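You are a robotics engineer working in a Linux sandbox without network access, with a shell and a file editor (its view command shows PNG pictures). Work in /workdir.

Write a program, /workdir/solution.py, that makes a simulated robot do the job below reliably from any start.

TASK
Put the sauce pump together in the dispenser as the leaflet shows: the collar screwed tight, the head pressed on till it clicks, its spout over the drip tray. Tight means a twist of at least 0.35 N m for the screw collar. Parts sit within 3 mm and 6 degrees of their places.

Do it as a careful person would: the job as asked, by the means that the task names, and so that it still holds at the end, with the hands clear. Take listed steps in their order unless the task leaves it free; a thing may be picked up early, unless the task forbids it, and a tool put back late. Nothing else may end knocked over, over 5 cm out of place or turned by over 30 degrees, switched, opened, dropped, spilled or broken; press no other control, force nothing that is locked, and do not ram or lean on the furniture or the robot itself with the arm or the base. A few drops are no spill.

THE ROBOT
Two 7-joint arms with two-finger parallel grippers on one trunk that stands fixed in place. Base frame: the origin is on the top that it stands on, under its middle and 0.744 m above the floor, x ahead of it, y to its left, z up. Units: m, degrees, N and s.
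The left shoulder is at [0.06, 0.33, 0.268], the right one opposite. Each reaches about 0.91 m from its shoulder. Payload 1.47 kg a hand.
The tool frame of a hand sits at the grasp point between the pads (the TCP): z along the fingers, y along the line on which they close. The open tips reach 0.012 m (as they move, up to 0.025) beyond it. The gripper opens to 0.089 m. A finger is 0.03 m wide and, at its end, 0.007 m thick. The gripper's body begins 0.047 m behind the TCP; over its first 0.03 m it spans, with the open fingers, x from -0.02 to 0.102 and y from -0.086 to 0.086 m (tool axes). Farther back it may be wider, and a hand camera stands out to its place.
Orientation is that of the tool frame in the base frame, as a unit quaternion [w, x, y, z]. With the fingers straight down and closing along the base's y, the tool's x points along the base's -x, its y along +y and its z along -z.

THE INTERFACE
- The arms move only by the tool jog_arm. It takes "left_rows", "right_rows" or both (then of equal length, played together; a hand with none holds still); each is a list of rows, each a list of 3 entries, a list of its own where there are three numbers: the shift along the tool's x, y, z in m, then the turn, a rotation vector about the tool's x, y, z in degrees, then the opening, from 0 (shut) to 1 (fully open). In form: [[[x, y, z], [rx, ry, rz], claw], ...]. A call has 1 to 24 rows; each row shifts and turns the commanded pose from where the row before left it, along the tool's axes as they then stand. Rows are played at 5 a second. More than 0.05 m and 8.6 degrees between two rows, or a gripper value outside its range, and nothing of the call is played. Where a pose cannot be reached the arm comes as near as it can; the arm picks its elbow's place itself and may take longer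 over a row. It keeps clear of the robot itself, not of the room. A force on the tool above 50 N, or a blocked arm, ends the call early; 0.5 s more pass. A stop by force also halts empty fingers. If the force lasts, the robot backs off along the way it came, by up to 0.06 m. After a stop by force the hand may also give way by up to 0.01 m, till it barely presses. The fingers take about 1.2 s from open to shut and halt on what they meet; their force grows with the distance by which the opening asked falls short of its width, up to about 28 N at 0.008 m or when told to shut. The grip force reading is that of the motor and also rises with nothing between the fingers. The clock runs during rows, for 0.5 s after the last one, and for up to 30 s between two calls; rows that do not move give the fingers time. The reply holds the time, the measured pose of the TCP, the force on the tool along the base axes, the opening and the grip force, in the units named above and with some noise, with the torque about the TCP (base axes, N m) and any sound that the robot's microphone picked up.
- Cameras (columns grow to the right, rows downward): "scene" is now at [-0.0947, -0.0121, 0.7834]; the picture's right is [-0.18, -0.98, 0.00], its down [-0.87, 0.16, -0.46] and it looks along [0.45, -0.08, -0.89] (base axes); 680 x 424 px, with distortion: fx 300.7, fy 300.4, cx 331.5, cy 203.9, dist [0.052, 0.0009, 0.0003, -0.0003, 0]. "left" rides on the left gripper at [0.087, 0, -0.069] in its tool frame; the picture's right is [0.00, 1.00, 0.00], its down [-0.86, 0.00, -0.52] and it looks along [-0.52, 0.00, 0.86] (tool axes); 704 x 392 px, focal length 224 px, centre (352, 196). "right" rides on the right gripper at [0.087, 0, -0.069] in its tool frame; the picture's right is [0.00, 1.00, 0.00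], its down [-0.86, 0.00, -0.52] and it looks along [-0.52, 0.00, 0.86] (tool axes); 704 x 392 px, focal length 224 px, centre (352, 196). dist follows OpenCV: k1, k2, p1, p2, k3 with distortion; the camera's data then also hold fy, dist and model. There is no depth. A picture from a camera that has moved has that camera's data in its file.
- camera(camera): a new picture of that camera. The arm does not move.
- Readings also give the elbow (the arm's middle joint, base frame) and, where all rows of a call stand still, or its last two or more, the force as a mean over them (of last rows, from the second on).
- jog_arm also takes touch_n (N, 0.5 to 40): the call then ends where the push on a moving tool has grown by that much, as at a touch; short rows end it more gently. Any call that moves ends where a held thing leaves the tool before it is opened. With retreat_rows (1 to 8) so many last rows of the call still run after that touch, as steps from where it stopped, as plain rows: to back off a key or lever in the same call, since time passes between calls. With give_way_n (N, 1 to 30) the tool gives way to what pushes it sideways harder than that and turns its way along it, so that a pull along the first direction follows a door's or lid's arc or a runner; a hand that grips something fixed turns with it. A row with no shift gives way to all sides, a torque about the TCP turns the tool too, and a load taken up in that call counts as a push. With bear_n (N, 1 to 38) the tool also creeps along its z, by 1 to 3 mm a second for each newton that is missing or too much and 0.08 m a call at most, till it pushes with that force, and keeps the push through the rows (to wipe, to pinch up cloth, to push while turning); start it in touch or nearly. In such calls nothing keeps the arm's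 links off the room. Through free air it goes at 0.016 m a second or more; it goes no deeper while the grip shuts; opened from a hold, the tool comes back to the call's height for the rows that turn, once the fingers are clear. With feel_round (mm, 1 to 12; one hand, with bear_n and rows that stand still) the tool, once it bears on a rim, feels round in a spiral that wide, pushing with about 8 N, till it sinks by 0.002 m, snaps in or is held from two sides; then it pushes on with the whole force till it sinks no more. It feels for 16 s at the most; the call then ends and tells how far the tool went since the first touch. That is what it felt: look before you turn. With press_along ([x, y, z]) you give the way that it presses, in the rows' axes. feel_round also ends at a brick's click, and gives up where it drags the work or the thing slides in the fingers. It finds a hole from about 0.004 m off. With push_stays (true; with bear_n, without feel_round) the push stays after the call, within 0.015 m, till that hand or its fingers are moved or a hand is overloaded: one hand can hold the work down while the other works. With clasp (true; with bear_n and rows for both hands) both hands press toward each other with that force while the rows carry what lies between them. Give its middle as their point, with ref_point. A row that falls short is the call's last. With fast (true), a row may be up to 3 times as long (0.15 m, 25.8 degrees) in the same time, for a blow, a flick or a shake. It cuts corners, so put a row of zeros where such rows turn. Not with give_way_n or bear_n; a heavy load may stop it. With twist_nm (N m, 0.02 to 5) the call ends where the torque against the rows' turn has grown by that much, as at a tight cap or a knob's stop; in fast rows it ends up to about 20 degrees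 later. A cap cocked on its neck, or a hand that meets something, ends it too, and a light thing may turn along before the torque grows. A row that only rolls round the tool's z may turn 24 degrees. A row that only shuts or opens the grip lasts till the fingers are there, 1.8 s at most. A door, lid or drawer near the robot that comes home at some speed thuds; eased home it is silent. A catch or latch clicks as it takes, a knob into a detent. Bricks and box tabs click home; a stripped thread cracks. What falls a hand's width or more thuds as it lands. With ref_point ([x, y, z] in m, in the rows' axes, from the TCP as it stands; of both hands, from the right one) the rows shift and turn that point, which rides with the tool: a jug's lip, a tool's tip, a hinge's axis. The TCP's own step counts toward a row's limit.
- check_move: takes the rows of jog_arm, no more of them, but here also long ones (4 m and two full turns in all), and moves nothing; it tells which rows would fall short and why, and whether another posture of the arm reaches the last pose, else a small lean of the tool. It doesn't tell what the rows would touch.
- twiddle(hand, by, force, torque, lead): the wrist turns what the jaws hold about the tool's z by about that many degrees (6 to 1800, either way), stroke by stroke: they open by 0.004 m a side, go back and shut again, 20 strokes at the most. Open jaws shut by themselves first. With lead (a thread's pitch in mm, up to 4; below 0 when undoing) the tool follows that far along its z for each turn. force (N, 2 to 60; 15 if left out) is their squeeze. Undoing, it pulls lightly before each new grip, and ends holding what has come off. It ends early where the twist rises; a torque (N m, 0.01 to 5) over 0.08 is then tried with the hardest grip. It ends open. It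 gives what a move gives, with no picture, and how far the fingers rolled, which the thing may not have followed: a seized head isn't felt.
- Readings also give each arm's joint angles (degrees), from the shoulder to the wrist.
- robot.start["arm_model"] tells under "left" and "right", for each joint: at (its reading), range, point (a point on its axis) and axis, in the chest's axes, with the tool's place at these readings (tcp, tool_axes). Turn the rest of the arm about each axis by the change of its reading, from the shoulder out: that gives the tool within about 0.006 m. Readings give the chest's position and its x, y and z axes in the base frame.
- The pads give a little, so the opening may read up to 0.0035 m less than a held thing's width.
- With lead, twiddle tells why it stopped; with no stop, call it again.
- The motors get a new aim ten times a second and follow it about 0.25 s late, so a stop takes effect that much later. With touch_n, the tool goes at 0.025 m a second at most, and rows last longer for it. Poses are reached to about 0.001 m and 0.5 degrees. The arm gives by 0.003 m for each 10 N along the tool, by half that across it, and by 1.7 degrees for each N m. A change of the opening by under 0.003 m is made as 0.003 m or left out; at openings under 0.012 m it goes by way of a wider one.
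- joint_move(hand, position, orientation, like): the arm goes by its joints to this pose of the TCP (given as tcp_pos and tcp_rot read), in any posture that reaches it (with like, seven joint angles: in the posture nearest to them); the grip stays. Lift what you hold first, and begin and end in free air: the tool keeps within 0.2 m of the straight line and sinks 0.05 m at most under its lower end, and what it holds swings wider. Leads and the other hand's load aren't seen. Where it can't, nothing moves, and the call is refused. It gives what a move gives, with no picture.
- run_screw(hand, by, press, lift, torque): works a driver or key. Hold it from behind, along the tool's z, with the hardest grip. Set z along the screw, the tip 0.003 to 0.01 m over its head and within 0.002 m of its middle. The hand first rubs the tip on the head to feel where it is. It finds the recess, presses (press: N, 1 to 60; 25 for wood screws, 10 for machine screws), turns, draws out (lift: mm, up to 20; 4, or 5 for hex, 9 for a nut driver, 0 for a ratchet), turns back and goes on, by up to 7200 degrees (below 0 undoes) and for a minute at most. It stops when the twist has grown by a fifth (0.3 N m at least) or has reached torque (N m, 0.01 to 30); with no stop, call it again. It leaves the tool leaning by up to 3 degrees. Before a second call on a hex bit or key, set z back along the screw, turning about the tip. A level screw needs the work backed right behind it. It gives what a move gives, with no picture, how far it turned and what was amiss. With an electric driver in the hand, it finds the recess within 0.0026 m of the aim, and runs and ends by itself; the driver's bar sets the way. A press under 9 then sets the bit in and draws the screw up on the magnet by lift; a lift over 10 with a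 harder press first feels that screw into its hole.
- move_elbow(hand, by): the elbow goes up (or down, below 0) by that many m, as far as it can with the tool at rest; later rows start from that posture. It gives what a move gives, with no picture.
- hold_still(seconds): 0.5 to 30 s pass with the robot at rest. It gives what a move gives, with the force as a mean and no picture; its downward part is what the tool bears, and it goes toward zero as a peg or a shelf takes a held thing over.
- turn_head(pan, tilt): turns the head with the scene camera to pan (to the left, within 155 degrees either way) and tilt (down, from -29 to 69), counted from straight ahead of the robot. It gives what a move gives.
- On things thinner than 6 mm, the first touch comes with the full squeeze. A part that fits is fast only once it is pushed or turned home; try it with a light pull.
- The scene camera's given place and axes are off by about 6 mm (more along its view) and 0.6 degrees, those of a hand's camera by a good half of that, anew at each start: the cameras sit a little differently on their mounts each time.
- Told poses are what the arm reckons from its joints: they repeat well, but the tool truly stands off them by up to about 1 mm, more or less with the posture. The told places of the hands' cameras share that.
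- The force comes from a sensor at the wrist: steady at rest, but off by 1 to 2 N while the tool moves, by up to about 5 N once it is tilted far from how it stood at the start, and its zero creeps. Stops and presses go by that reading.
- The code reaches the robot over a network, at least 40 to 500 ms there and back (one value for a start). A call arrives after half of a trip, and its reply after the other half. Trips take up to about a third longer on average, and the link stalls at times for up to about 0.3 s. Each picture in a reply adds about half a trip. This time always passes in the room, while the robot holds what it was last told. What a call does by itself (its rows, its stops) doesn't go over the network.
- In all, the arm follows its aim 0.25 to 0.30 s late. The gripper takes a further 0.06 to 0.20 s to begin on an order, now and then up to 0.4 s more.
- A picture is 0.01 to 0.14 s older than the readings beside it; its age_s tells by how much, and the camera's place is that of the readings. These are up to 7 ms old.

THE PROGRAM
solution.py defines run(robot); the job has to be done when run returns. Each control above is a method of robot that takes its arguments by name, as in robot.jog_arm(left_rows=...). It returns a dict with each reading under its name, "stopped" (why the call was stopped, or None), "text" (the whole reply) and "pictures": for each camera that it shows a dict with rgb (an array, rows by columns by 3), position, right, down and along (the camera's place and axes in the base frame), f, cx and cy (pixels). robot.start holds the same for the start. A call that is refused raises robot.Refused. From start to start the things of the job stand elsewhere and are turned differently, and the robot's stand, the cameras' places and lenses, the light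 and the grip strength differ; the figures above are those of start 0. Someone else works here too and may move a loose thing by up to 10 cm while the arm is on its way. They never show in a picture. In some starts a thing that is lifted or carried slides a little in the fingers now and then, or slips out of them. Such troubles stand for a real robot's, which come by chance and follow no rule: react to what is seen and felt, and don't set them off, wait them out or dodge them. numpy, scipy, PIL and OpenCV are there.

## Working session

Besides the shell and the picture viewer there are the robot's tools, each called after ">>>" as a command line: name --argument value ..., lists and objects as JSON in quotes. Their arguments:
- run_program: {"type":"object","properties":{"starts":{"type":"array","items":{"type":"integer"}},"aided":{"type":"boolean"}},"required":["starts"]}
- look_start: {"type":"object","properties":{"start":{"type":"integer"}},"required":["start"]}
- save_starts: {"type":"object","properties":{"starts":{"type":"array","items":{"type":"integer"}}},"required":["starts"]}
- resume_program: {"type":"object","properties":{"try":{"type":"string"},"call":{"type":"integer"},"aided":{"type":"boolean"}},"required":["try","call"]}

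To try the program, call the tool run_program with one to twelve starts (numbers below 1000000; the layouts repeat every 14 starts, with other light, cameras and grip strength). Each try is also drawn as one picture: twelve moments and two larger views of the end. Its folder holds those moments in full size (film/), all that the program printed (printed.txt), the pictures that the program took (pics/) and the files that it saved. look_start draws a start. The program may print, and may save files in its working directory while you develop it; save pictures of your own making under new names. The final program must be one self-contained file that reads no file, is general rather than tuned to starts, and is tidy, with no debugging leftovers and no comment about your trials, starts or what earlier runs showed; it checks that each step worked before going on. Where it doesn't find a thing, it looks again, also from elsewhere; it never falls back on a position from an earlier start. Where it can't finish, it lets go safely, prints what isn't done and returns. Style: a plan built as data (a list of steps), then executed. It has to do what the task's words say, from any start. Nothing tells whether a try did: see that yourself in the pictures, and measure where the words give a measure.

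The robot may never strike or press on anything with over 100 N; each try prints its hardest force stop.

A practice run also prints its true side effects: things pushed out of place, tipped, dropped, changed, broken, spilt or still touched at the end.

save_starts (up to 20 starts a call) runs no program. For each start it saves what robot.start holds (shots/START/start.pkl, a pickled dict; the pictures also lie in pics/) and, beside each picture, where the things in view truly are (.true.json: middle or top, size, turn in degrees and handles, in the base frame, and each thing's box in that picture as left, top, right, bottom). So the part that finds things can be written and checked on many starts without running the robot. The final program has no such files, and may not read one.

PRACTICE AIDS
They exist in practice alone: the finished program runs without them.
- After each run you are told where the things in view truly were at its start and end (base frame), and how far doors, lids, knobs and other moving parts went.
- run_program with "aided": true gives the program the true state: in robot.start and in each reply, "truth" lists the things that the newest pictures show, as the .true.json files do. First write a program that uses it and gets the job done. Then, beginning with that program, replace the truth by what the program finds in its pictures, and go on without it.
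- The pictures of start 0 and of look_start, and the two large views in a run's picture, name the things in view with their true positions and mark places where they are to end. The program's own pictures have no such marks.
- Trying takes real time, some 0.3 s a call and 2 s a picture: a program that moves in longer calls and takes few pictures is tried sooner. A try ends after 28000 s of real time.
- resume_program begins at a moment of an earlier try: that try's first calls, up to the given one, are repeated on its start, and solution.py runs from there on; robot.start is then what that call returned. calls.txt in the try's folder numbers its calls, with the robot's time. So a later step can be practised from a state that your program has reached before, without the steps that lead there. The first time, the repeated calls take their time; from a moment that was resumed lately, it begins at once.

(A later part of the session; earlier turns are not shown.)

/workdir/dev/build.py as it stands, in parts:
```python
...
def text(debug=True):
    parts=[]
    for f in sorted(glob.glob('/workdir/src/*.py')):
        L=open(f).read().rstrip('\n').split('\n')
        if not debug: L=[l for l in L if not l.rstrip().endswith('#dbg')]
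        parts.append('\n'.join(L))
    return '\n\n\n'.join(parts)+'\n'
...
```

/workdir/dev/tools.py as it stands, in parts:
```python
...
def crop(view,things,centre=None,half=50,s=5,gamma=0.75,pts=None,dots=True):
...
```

View /workdir/runs/057_start406/film.png

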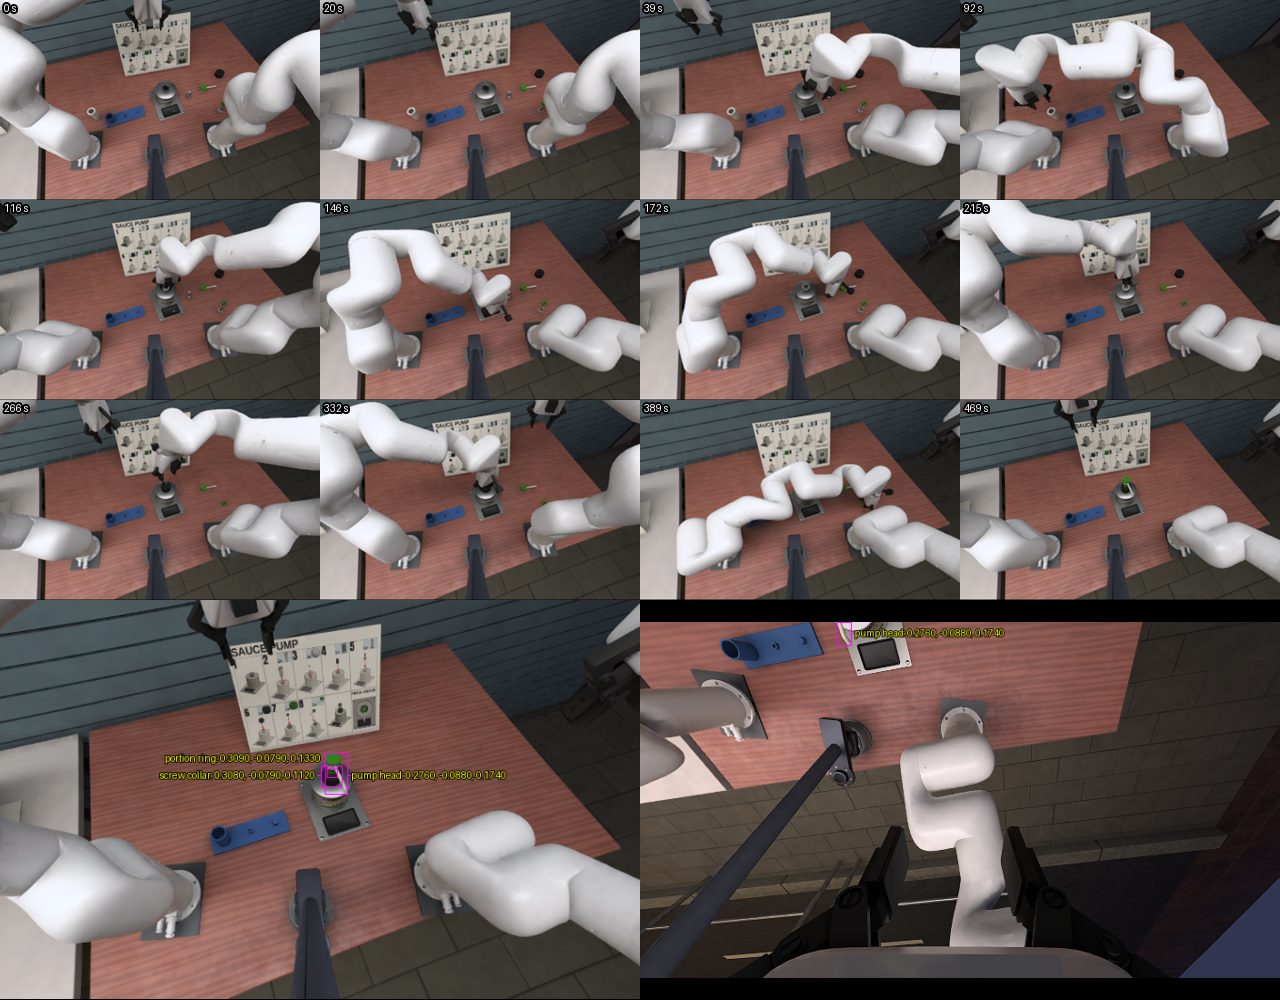

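View /workdir/runs/057_start411/film.png

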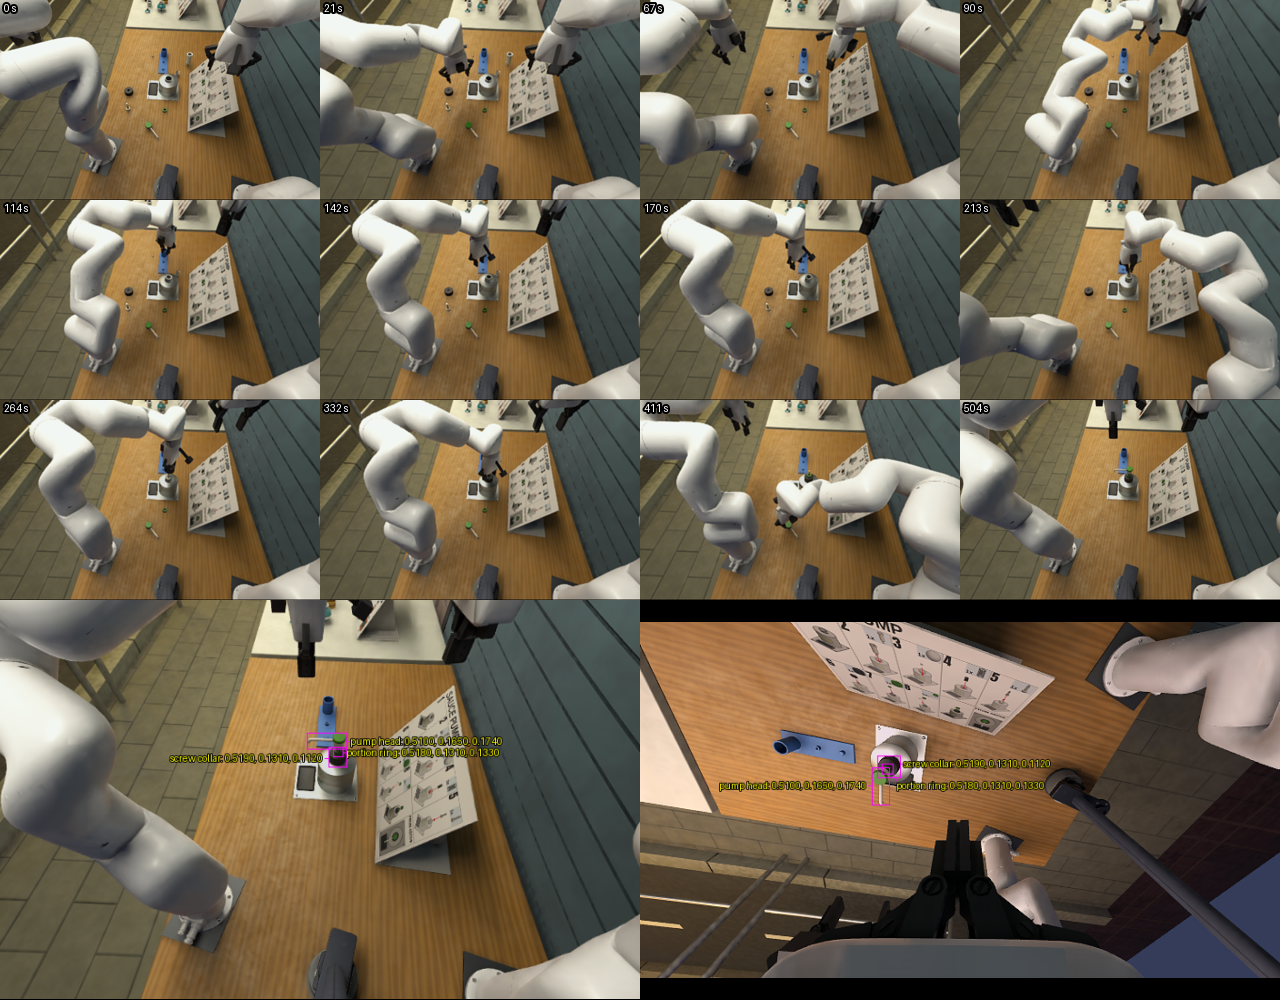

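```bash
cd /workdir && cat > /tmp/mont.py <<'E'
import glob,sys
from PIL import Image, ImageDraw
run=sys.argv[1]
ds=sorted(glob.glob(f'runs/{run}_start*'))
W,H=440,245
im=Image.new('RGB',(W*3,H*4))
for i,d in enumerate(ds):
    ps=sorted(p for p in glob.glob(d+'/pics/*.png') if 'scene' not in p)
    a=Image.open(ps[-1]).convert('RGB').crop((132,40,572,285))
    ImageDraw.Draw(a).text((4,4),d.split('/')[-1]+' '+ps[-1].split('/')[-1],fill=(255,255,0))
    im.paste(a,((i%3)*W,(i//3)*H))
im.save('/tmp/mont.png')
E
python /tmp/mont.py 057; grep -n "held up" solution.py; awk '$1>=150 && $1<=260' runs/057_start405/calls.txt | paste - - - - ; ls runs/057_start405/pics | grep png | tr '\n' ' '
```

```text
1188:            raise Setback(f"the {self.name} arm was held up")
150 233.2 s jog_arm	151 233.2 s camera	152 234.6 s jog_arm	153 236.2 s joint_move
154 237.4 s joint_move	155 238.2 s jog_arm	156 238.2 s camera	157 240.4 s jog_arm
158 241.4 s jog_arm	159 241.4 s camera	160 243.7 s jog_arm	161 244.9 s jog_arm
162 249.2 s joint_move	163 250.0 s jog_arm	164 250.0 s camera	165 251.1 s jog_arm
166 251.9 s jog_arm	167 253.2 s jog_arm	168 255.0 s joint_move	169 257.4 s joint_move
170 258.2 s jog_arm	171 258.2 s camera	172 259.6 s jog_arm	173 260.4 s jog_arm
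174 260.4 s camera	175 261.5 s jog_arm	176 262.7 s jog_arm	177 264.5 s jog_arm
178 265.5 s jog_arm	179 266.9 s jog_arm	180 269.8 s joint_move	181 272.4 s joint_move
182 273.6 s joint_move	183 274.4 s jog_arm	184 274.5 s camera	185 276.2 s jog_arm
186 278.5 s jog_arm	187 280.5 s jog_arm	188 281.3 s jog_arm	189 282.3 s jog_arm
190 283.5 s jog_arm	191 284.9 s jog_arm	192 286.2 s jog_arm	193 287.3 s joint_move
194 288.1 s jog_arm	195 288.2 s camera	196 289.5 s jog_arm	197 292.1 s joint_move
198 294.5 s joint_move	199 295.3 s jog_arm	200 295.3 s camera	201 296.9 s jog_arm
202 298.5 s joint_move	203 299.3 s jog_arm	204 299.3 s camera	205 300.2 s jog_arm
206 301.5 s jog_arm	207 303.4 s jog_arm	208 309.6 s jog_arm	209 310.8 s jog_arm
210 312.8 s jog_arm	211 315.8 s jog_arm	212 317.8 s jog_arm	213 324.0 s jog_arm
214 325.3 s jog_arm	215 327.3 s jog_arm	216 330.2 s jog_arm	217 332.2 s jog_arm
218 338.4 s jog_arm	219 339.6 s jog_arm	220 341.6 s jog_arm	221 344.6 s jog_arm
222 346.6 s jog_arm	223 352.8 s jog_arm	224 353.9 s jog_arm	225 355.9 s jog_arm
226 358.9 s jog_arm	227 360.3 s jog_arm	228 366.5 s jog_arm	229 367.7 s jog_arm
230 369.7 s jog_arm	231 372.7 s jog_arm	232 374.7 s jog_arm	233 380.9 s jog_arm
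234 382.1 s jog_arm	235 384.1 s jog_arm	236 387.1 s jog_arm	237 389.0 s jog_arm
238 393.7 s jog_arm	239 394.5 s jog_arm	240 395.3 s jog_arm	241 396.1 s jog_arm
242 396.9 s jog_arm	243 398.1 s jog_arm	244 399.1 s jog_arm	245 400.9 s jog_arm
246 401.9 s joint_move	247 402.7 s jog_arm	248 402.8 s camera	249 404.6 s jog_arm
250 406.1 s joint_move	251 408.0 s joint_move	252 410.0 s joint_move	253 412.1 s joint_move
254 412.9 s jog_arm	255 413.0 s camera	256 414.5 s jog_arm	257 415.3 s jog_arm
258 415.3 s camera	259 416.2 s jog_arm	260 417.4 s jog_arm	
000_left.png 000_right.png 000_scene.png 001_scene.png 006_left.png 010_left.png 015_left.png 022_right.png 026_right.png 030_right.png 035_right.png 043_right.png 053_right.png 057_right.png 067_right.png 079_right.png 085_right.png 088_right.png 098_right.png 108_right.png 116_left.png 119_left.png 128_left.png 137_left.png 141_left.png 144_left.png 154_left.png 176_left.png 181_left.png 184_left.png 190_left.png 198_left.png 201_left.png 212_left.png 224_left.png 229_left.png 233_left.png 283_left.png 290_left.png 293_left.png 302_left.png 311_left.png 317_left.png 320_left.png 330_left.png 355_left.png 360_left.png 364_left.png 382_left.png 
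```

View /tmp/mont.png

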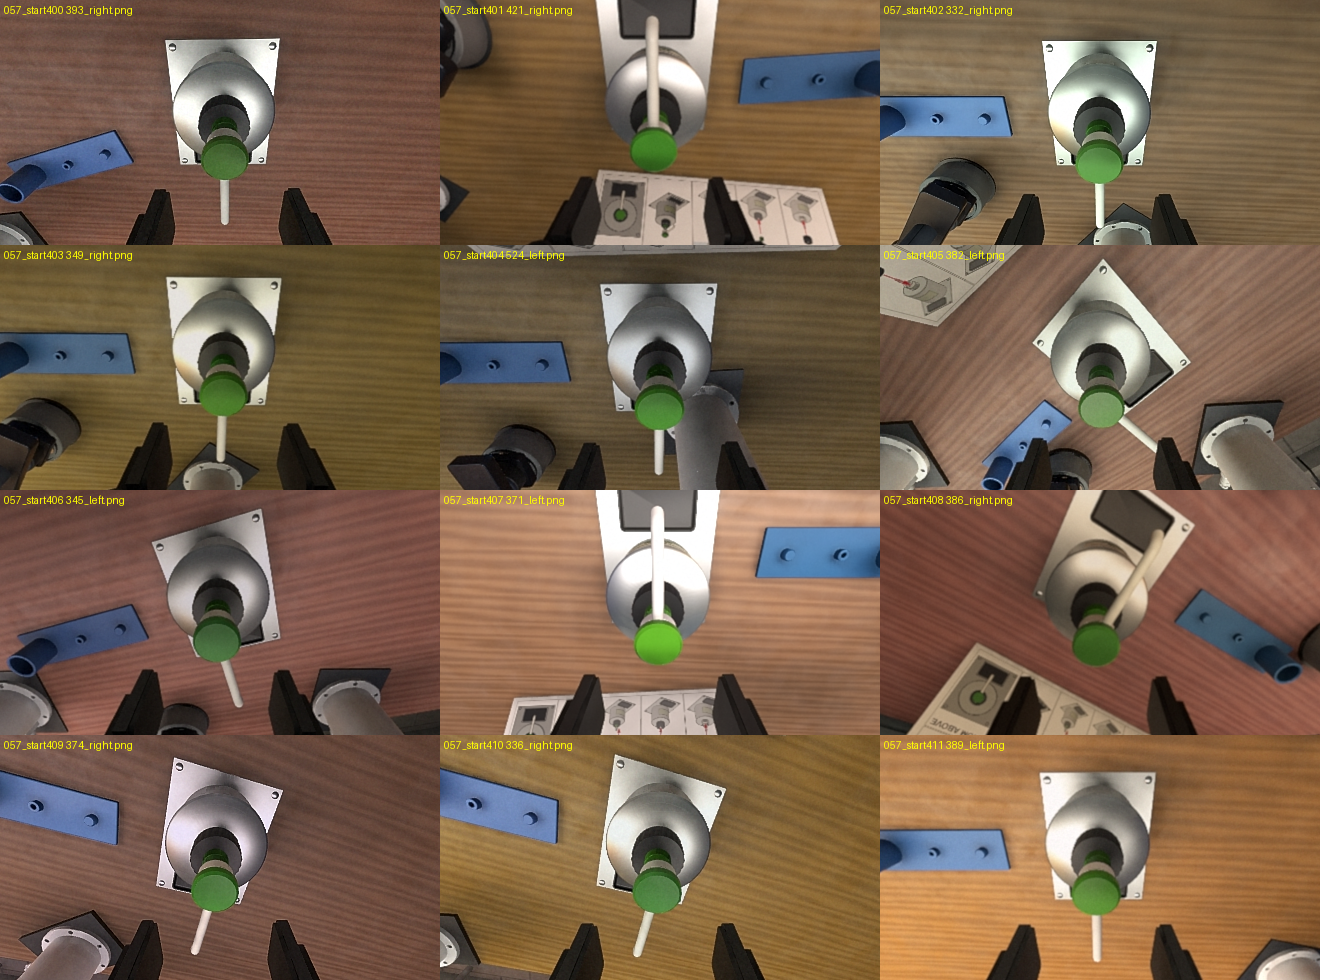

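View /workdir/runs/057_start405/film.png

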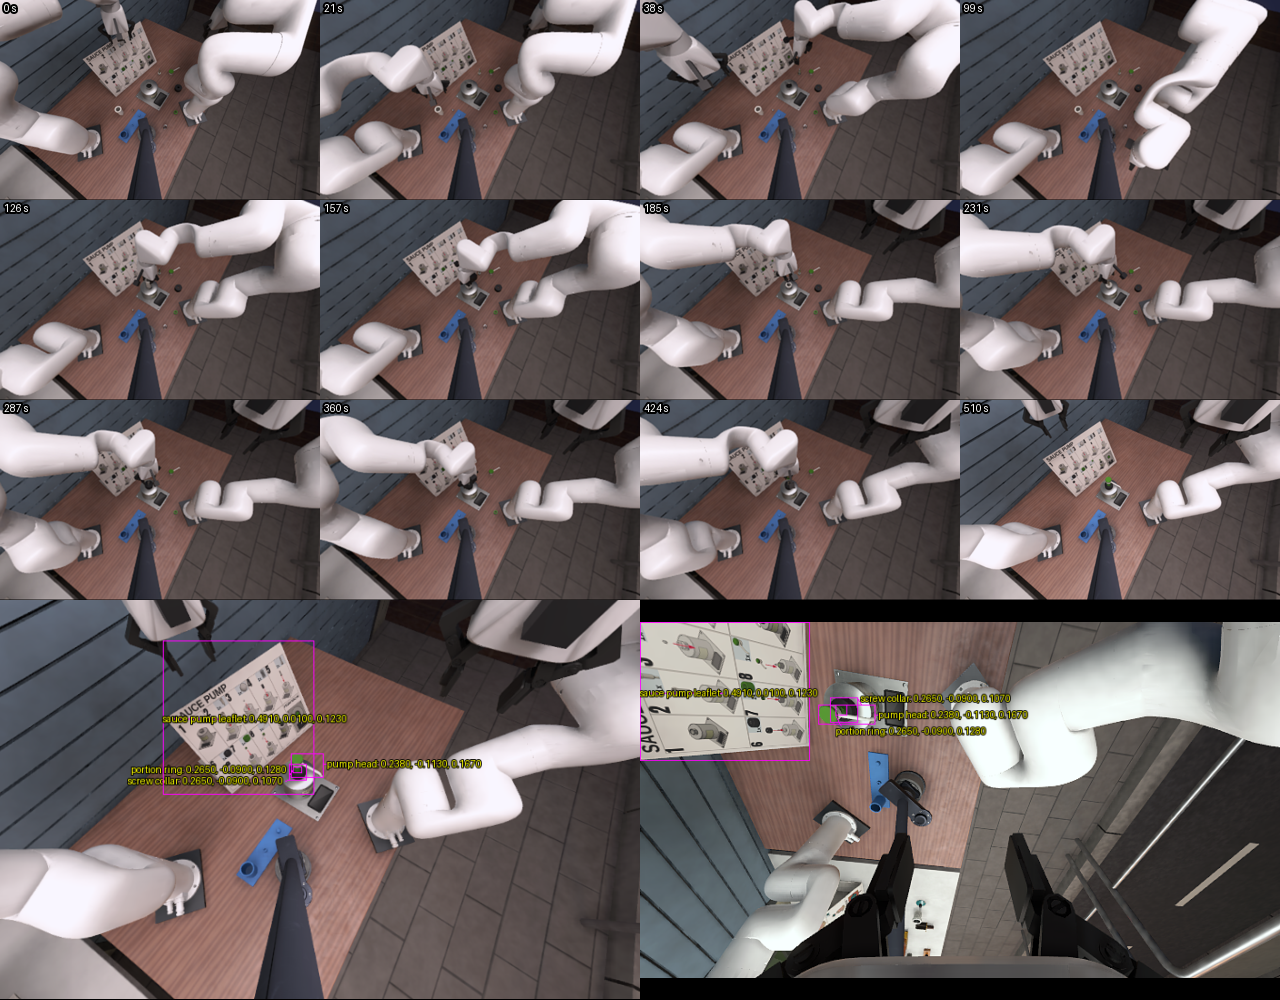

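```bash
cd /workdir && sed -n 1095,1290p solution.py
```

```text
    def act(self, control, **arguments):
        """Works a control; tells why it stopped early, if it did, and notices a lost load."""
        stopped = self.rig.call(control, **arguments)
        if control == "joint_move":
            self.perch = self.pose[:3, 3]
        empty = "left the tool" in (stopped or "") or self.width < 0.6 * self.grip - 0.002
        if self.load and empty:
            lost, self.load = self.load.moved(self.pose), None
            self.rig.room.lost[lost.shape] = lost.middle
            raise Setback(f"the {lost.shape.name} has slipped out of the fingers")
        return stopped

    def back_off(self):
        """Goes back up to where the hand last was in free air."""
        way = self.perch - self.pose[:3, 3]
        if way[2] > 0.008:
            self.glide(shift(way if np.linalg.norm(way[:2]) > 0.015 else way * Z) @ self.pose)

    def travel(self, goal):
        """Goes to a posture through free air."""
        self.back_off()
        for corner in self.route(goal):
            for posture in between(self.posture, corner, 40)[1:]:
                pose = self.tool(posture)
                quaternion = np.roll(Rotation.from_matrix(pose[:3, :3]).as_quat(), 1)
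                stopped = self.act("joint_move", hand=self.name, position=pose[:3, 3].tolist(),
                                   orientation=quaternion.tolist(), like=posture.tolist())
                if stopped:
                    self.shunned.append(posture)
                    raise Setback(f"the {self.name} arm was stopped on its way: {stopped}")

    def make_way(self, postures, width):
        """Moves aside, if need be, for the other arm to go through the given postures."""
        other = self.other
        way = np.vstack([between(a, b, 15) for a, b in zip([other.posture, *postures], postures)])
        ends = np.vstack(other.balls(postures, width)[0])
        taken = np.vstack([*other.balls(way, width)[0], ends, ends - (0, 0, 0.06, 0)])
        self.keep_off(taken[np.unique(np.rint(taken / 0.03), axis=0, return_index=True)[1]])

    def keep_off(self, taken):
        """Parks well clear of the room that the given balls take up, unless it is so already."""
        self.back_off()
        roll = np.clip(self.posture[6], -140, 140)
        options = np.vstack([self.posture, upright_postures([roll])])
        options = options[np.r_[True, np.isfinite(self.strain(options[1:]))]]
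        balls, links, _ = self.balls(options, self.width)
        apart = np.array([gaps(entry[links > 0], taken) for entry in balls])
        spare = self.room_to_spare(options, self.width, level=0.25).min(1)
        cost = np.exp(-np.maximum(apart, -0.02) / 0.025).sum(1)
        cost += 0.01 * sweep(options, self.posture)
        cost[1:] += np.where(spare[1:] > ROUTE_MARGIN, 0.5, np.inf)
        tried = set()
        for choice in np.argsort(cost):
            if choice == 0:
                return
            if options[choice, 0] // 60 not in tried:
                tried.add(options[choice, 0] // 60)
                try:
                    return self.travel(options[choice])
                except Setback as setback:
                    print(f"Parking the {self.name} arm: {setback}.")

    def visit(self, *postures):
        """Goes to the first of the postures, once the other arm has made way for all of them."""
        self.back_off()
        self.other.make_way(np.array(postures), self.width)
        self.travel(postures[0])

    def play(self, motions, **stops):
        """Moves the tool by steps in its own frame; tells why it stopped early, if it did."""
        rows = [[motion[:3, 3].tolist(),
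                 Rotation.from_matrix(motion[:3, :3]).as_rotvec(degrees=True).tolist(), self.claw]
                for motion in motions]
        for first in range(0, len(rows), 24):
            stopped = self.act("jog_arm", **{f"{self.name}_rows": rows[first:first + 24]}, **stops)
            if stopped:
                return stopped
        return None

    def glide(self, goal, pace=0.025, **stops):
        """Moves the tool straight, by pace a row; tells why it stopped early, if it did."""
        motion = inverse(self.pose) @ goal
        step = np.r_[motion[:3, 3], Rotation.from_matrix(motion[:3, :3]).as_rotvec()]
        count = int(max(np.linalg.norm(step[:3]) / pace, np.linalg.norm(step[3:]) / 0.1)) + 1
        poses = [twist(step * k / count) for k in range(count + 1)]
        stopped = self.play([inverse(a) @ b for a, b in zip(poses, poses[1:])], **stops)
        return stopped

    def cross(self, goal):
        """Moves the tool straight through what ought to be free air."""
        self.glide(goal)
        if np.linalg.norm((self.pose - goal)[:3, 3]) > 0.02:
            self.shunned.append(self.posture)
            raise Setback(f"the {self.name} arm was held up")

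    def feel_to(self, goal, pace=0.025):
        """Moves the tool straight till it touches, more firmly where slant misleads the sensor."""
        self.glide(goal, pace, touch_n=TOUCH * (2 - float(goal[2, 2]) ** 2))

    def open_to(self, width):
        """Sets the opening, letting go of any load; at none the fingers grip."""
        self.claw, self.load = min(1.0, width / FULL_OPENING), None
        self.play([np.eye(4)])

    def blinds(self, posture):
        """The balls of the robot that may block the hand's camera in a posture."""
        balls = np.vstack([MAST_BALLS, self.other.bulk, self.balls(posture, self.width)[0]])
        balls[:, 3] += np.where(balls[:, 3] > 0.005, 0.006, 0.0007)
        eye = (self.tool(posture) @ self.mount.pose)[:3, 3]
        return balls[np.linalg.norm(balls[:, :3] - eye, axis=1) > 0.045]

    def look(self):
        """A picture from the hand's camera, once the arm is at rest."""
        self.play([np.eye(4)])
        reply = self.rig.robot.camera(camera=self.name)
        view = View(reply["pictures"][self.name], self.pose, self.mount, self.blinds(self.posture),
                    self.width)
        return view


class Rig:
    """The robot, its last reply, and what it has learnt of the room."""

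    def __init__(self, robot):
        self.robot, self.reply = robot, robot.start
        self.hands = [Hand(self, name) for name in ("left", "right")]
        self.ready = []  # the hands whose cameras are calibrated
        self.room = None
        self.clicked = False  # whether something was heard to snap home

    def call(self, control, **arguments):
        """Works a control; tells why it stopped early, if it did."""
        try:
            self.reply = getattr(self.robot, control)(**arguments)
        except self.robot.Refused as refusal:
            return f"refused: {refusal}"
        self.clicked |= any(sound in str(self.reply.get("heard")) for sound in ("snap", "click"))
        return self.reply["stopped"]

    def overview(self):
        """A picture from the scene camera."""
        picture = self.robot.camera(camera="scene")["pictures"]["scene"]
        balls = np.vstack([MAST_BALLS[MAST_BALLS[:, 2] < 0.6], *(hand.bulk for hand in self.hands)])
        return View(picture, told_pose(picture), Mount(np.eye(4)), balls + (0, 0, 0, 0.008))


# ---------------------------------------------------------------- choosing grasps

FINGER_PLAY = 0.014  # how much wider than a part the fingers come down
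SPINS = span(0, 345, 15)
ACROSS_SPOUT, ALONG_SPOUT = np.array([-20, 0, 20, 160, 180, 200]), (-98, -82, 82, 98)
OVER_SPOUT = 0.009  # how deep the head can be gripped from any side
TILTS = np.array([0, 10, 20, 30, 45, 60])  # of the fingers against a part's axis
LIFT, SHOVE = 0.1, 0.06
EASY = 4  # an errand that costs less is not worth bettering


@dataclass(frozen=True)
class Part:
    """How a part is held and where it goes.  Heights are above the dispenser's plate."""
    shape: Shape
    width: float  # where it is gripped
    depth: float  # how far the fingertips go below its top
    entry: float  # the height of its foot where it meets the pump
    engaged: float  # the height of its foot below which it has surely gone in
    seat: float  # the height of its foot when it is in place
    ledge: float  # the height of what is then under the fingertips
    tilt: float = 60  # how far the fingers may slant when they put it in
    by_foot: bool = False  # whether it is held by its foot rather than by its top
    by_ends: bool = False  # whether it is held between its two ends
    shoved: bool = False  # whether it is only pushed along with shut fingers

    @property
    def opening(self):
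        return 0 if self.shoved else self.width + FINGER_PLAY

    @property
    def inverted(self):
        return replace(self, by_foot=True, width=np.ptp(self.shape.solids[0].corners[:, 0]))

    @property
    def end(self):
        """The frame, in the part's own, in which the end that is held is the top."""
        return shift(self.shape.height * Z) @ turn(X, 180) if self.by_foot else np.eye(4)

    def seated(self, room, rise=0.0):
        return Thing(self.shape, room.dispenser.pose @ shift((self.seat + rise) * Z))

    def grasp(self, spin, tilt, lying=False):
        """The tool's pose in the part's frame, and how far the fingertips stay above its foot."""
        side, angle = (1 if tilt >= 0 else -1), np.radians(abs(tilt))
        aside, depth = min(0.015 * np.cos(angle), 0.002 / max(np.tan(angle), 1e-6)), self.depth
        if lying:
            depth -= 0.0025 * (self.shape is HEAD)  # one finger has to stop short of the spout
            more = max(-0.005, 0.03 * np.cos(angle) - self.width / 2 + 0.0015) - aside
            aside, depth = aside + more, depth + max(more, 0) * np.tan(angle)
```

```bash
cd /workdir && cat src/80_handling.py; cat dev/tail_res.py
```

```text
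# ---------------------------------------------------------------- handling the parts


def carried(hand):
    return hand.load.moved(hand.pose)


def bring(hand, pose, pace=0.025, **stops):
    """Moves the held part in a straight line to a pose; tells why it stopped early, if it did."""
    return hand.glide(pose @ inverse(hand.load.pose), pace, **stops)


def size_up(hand, errand, views):
    """Takes a closer look at the part, and gives the pose in which to grasp it."""
    room, shape = hand.rig.room, errand.thing.shape
    missed_before = shape in room.lost
    views.append(hand.look())
    review(room, views, shape)
    if shape not in room.loose:
        if missed_before:
            hand.shunned.append(errand.departure)
        raise Setback(f"the {shape.name} is not where it was")
    thing = room.loose[shape]
    if np.linalg.norm(thing.corners - errand.thing.corners, axis=1).max() > 0.012:
        raise Setback(f"the {shape.name} has moved")
    return thing.pose @ errand.grasp


def come_down(errand):
    """Goes to the part and brings the fingers down beside it, checking on it twice on the way."""
    hand, part = errand.hand, errand.part
    room, views = hand.rig.room, []
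    tips = carry(errand.thing.pose @ errand.grasp, fingers(part.opening).corners)
    depth = errand.thing.corners[:, 2].max() - tips[:, 2].min()
    room.loose[part.shape] = errand.thing
    hand.back_off()
    hand.open_to(part.opening)
    hand.visit(errand.departure, errand.arrival)
    grasp = size_up(hand, errand, views)
    hand.cross(shift(errand.lift * (depth + 0.015) / LIFT) @ grasp)
    grasp = size_up(hand, errand, views)
    hand.cross(shift(errand.lift * (depth + 0.004) / LIFT) @ grasp)
    hand.feel_to(grasp)
    if hand.pose[2, 3] > grasp[2, 3] + 0.006:
        hand.shunned.append(errand.departure)
        raise Setback(f"the fingers did not get down to the {part.shape.name}")


def shove(errand):
    """Pushes the part slowly along the counter."""
    hand, way = errand.hand, (errand.place - errand.thing.pose)[:3, 3]
    hand.glide(shift(way) @ hand.pose, 0.002, touch_n=2 * TOUCH)
    hand.rig.room.lose(errand.part.shape, way)
    hand.back_off()


def pick_up(errand):
    """Grips the part and lifts it."""
    hand, part, room = errand.hand, errand.part, errand.hand.rig.room
    hand.open_to(0)
    log("   gripped", part.shape.name, hand.width, hand.reading("grasp_force"), hand.reading("force"))  #dbg
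    if abs(hand.width - part.width) > 0.004:
        hand.open_to(part.opening)
        hand.shunned.append(errand.departure)
        room.refuted.append(room.loose[part.shape])
        room.lose(part.shape)
        raise Setback(f"the fingers did not close on the {part.shape.name}")
    load = room.loose.pop(part.shape).moved(inverse(hand.pose))
    hand.load = load.moved(shift(-(load.middle @ Y) * Y))
    hand.errand, hand.grip = errand, hand.width
    TAG[0] = "grip " + part.shape.name; hand.look()  #dbg
    bring(hand, shift(0.012 * unit(errand.lift)) @ carried(hand).pose, 0.006)
    bring(hand, shift(errand.lift * 0.88) @ carried(hand).pose)


def let_go(hand):
    """Opens the fingers and draws them back up, clear of the part."""
    hand.open_to(hand.errand.part.opening)
    hand.back_off()


def set_down(hand, place):
    """Puts the held part on the counter at the place below it."""
    room, goal = hand.rig.room, place @ inverse(hand.load.pose)
    hand.cross(shift(0.012 * Z) @ goal)
    hand.feel_to(shift(-0.01 * Z) @ goal, 0.003)
    room.loose[hand.load.shape] = settled(room, carried(hand))
    let_go(hand)


def fetch(rig, part):
    """Brings the part, upright, over the dispenser; gives the hand that holds it."""
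    room = rig.room
    for _ in range(5):
        if part.shape not in room.loose:
            survey(rig, {part.shape}, room.lost.get(part.shape, room.dispenser.middle), 0.1, [])
        errand, direct = next_errand(rig, part)
        log("errand", errand.thing.shape.name, errand.hand.name, "shove" if errand.part.shoved else direct, round(errand.cost, 1), "tilt", round(180 - lean(errand.grasp)), "lean", round(lean(errand.thing.pose)), errand.departure.round(), errand.arrival.round())  #dbg
        TAG[0] = "pick " + part.shape.name  #dbg
        come_down(errand)
        if errand.part.shoved:
            shove(errand)
            continue
        pick_up(errand)
        errand.hand.travel(errand.arrival)
        if direct:
            return errand.hand
        set_down(errand.hand, errand.place)
    raise Setback(f"the {part.shape.name} cannot be brought to the dispenser")
def run(robot):
    import json
    D=pickle.load(open('/workdir/shots/308/start.pkl','rb'))
    class R: pass
    r=R(); r.start=D; keep_start(r); rig=Rig(r); rig.robot=robot; rig.call('hold_still',seconds=0.5)
    for h in rig.hands: h.claw=min(1,h.width/FULL_OPENING); h.perch=h.pose[:3,3]
    h=rig.hands[0]; h.glide(shift(.1*Z)@h.pose); h.open_to(FULL_OPENING); h.perch=h.pose[:3,3]
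    p=D['pictures']['scene']; balls=np.vstack([MAST_BALLS[MAST_BALLS[:,2]<.6]]+[a.balls(np.array(D[a.name+'_joint angles']),FULL_OPENING)[0] for a in rig.hands])
    rig.overview=lambda:View(p,told_pose(p),Mount(np.eye(4)),balls+[0,0,0,.008])
    robot.start["head pan, tilt"]=D["head pan, tilt"]
    go_on(rig,0,6); room=rig.room
    for s in (BARREL,BALL,SPRING): room.fitted[s]=shift(PARTS[s].seat*Z); room.loose.pop(s,None)
    room.loose.pop(PLUNGER,None); room.lost={PLUNGER:np.array([.2,-.37,.1])}
    room.loose[RING]=Thing(RING,shift((.243,-.406,room.top)))
    keep_state(rig,2)
    go_on(rig,9)
_find=find_parts
def find_some(rig):
    room=rig.room; views,room.views=room.views,[]
    survey(rig,{HEAD,COLLAR},room.dispenser.middle,.3,views)
PLAN[5]=Step('find',find_some)
```

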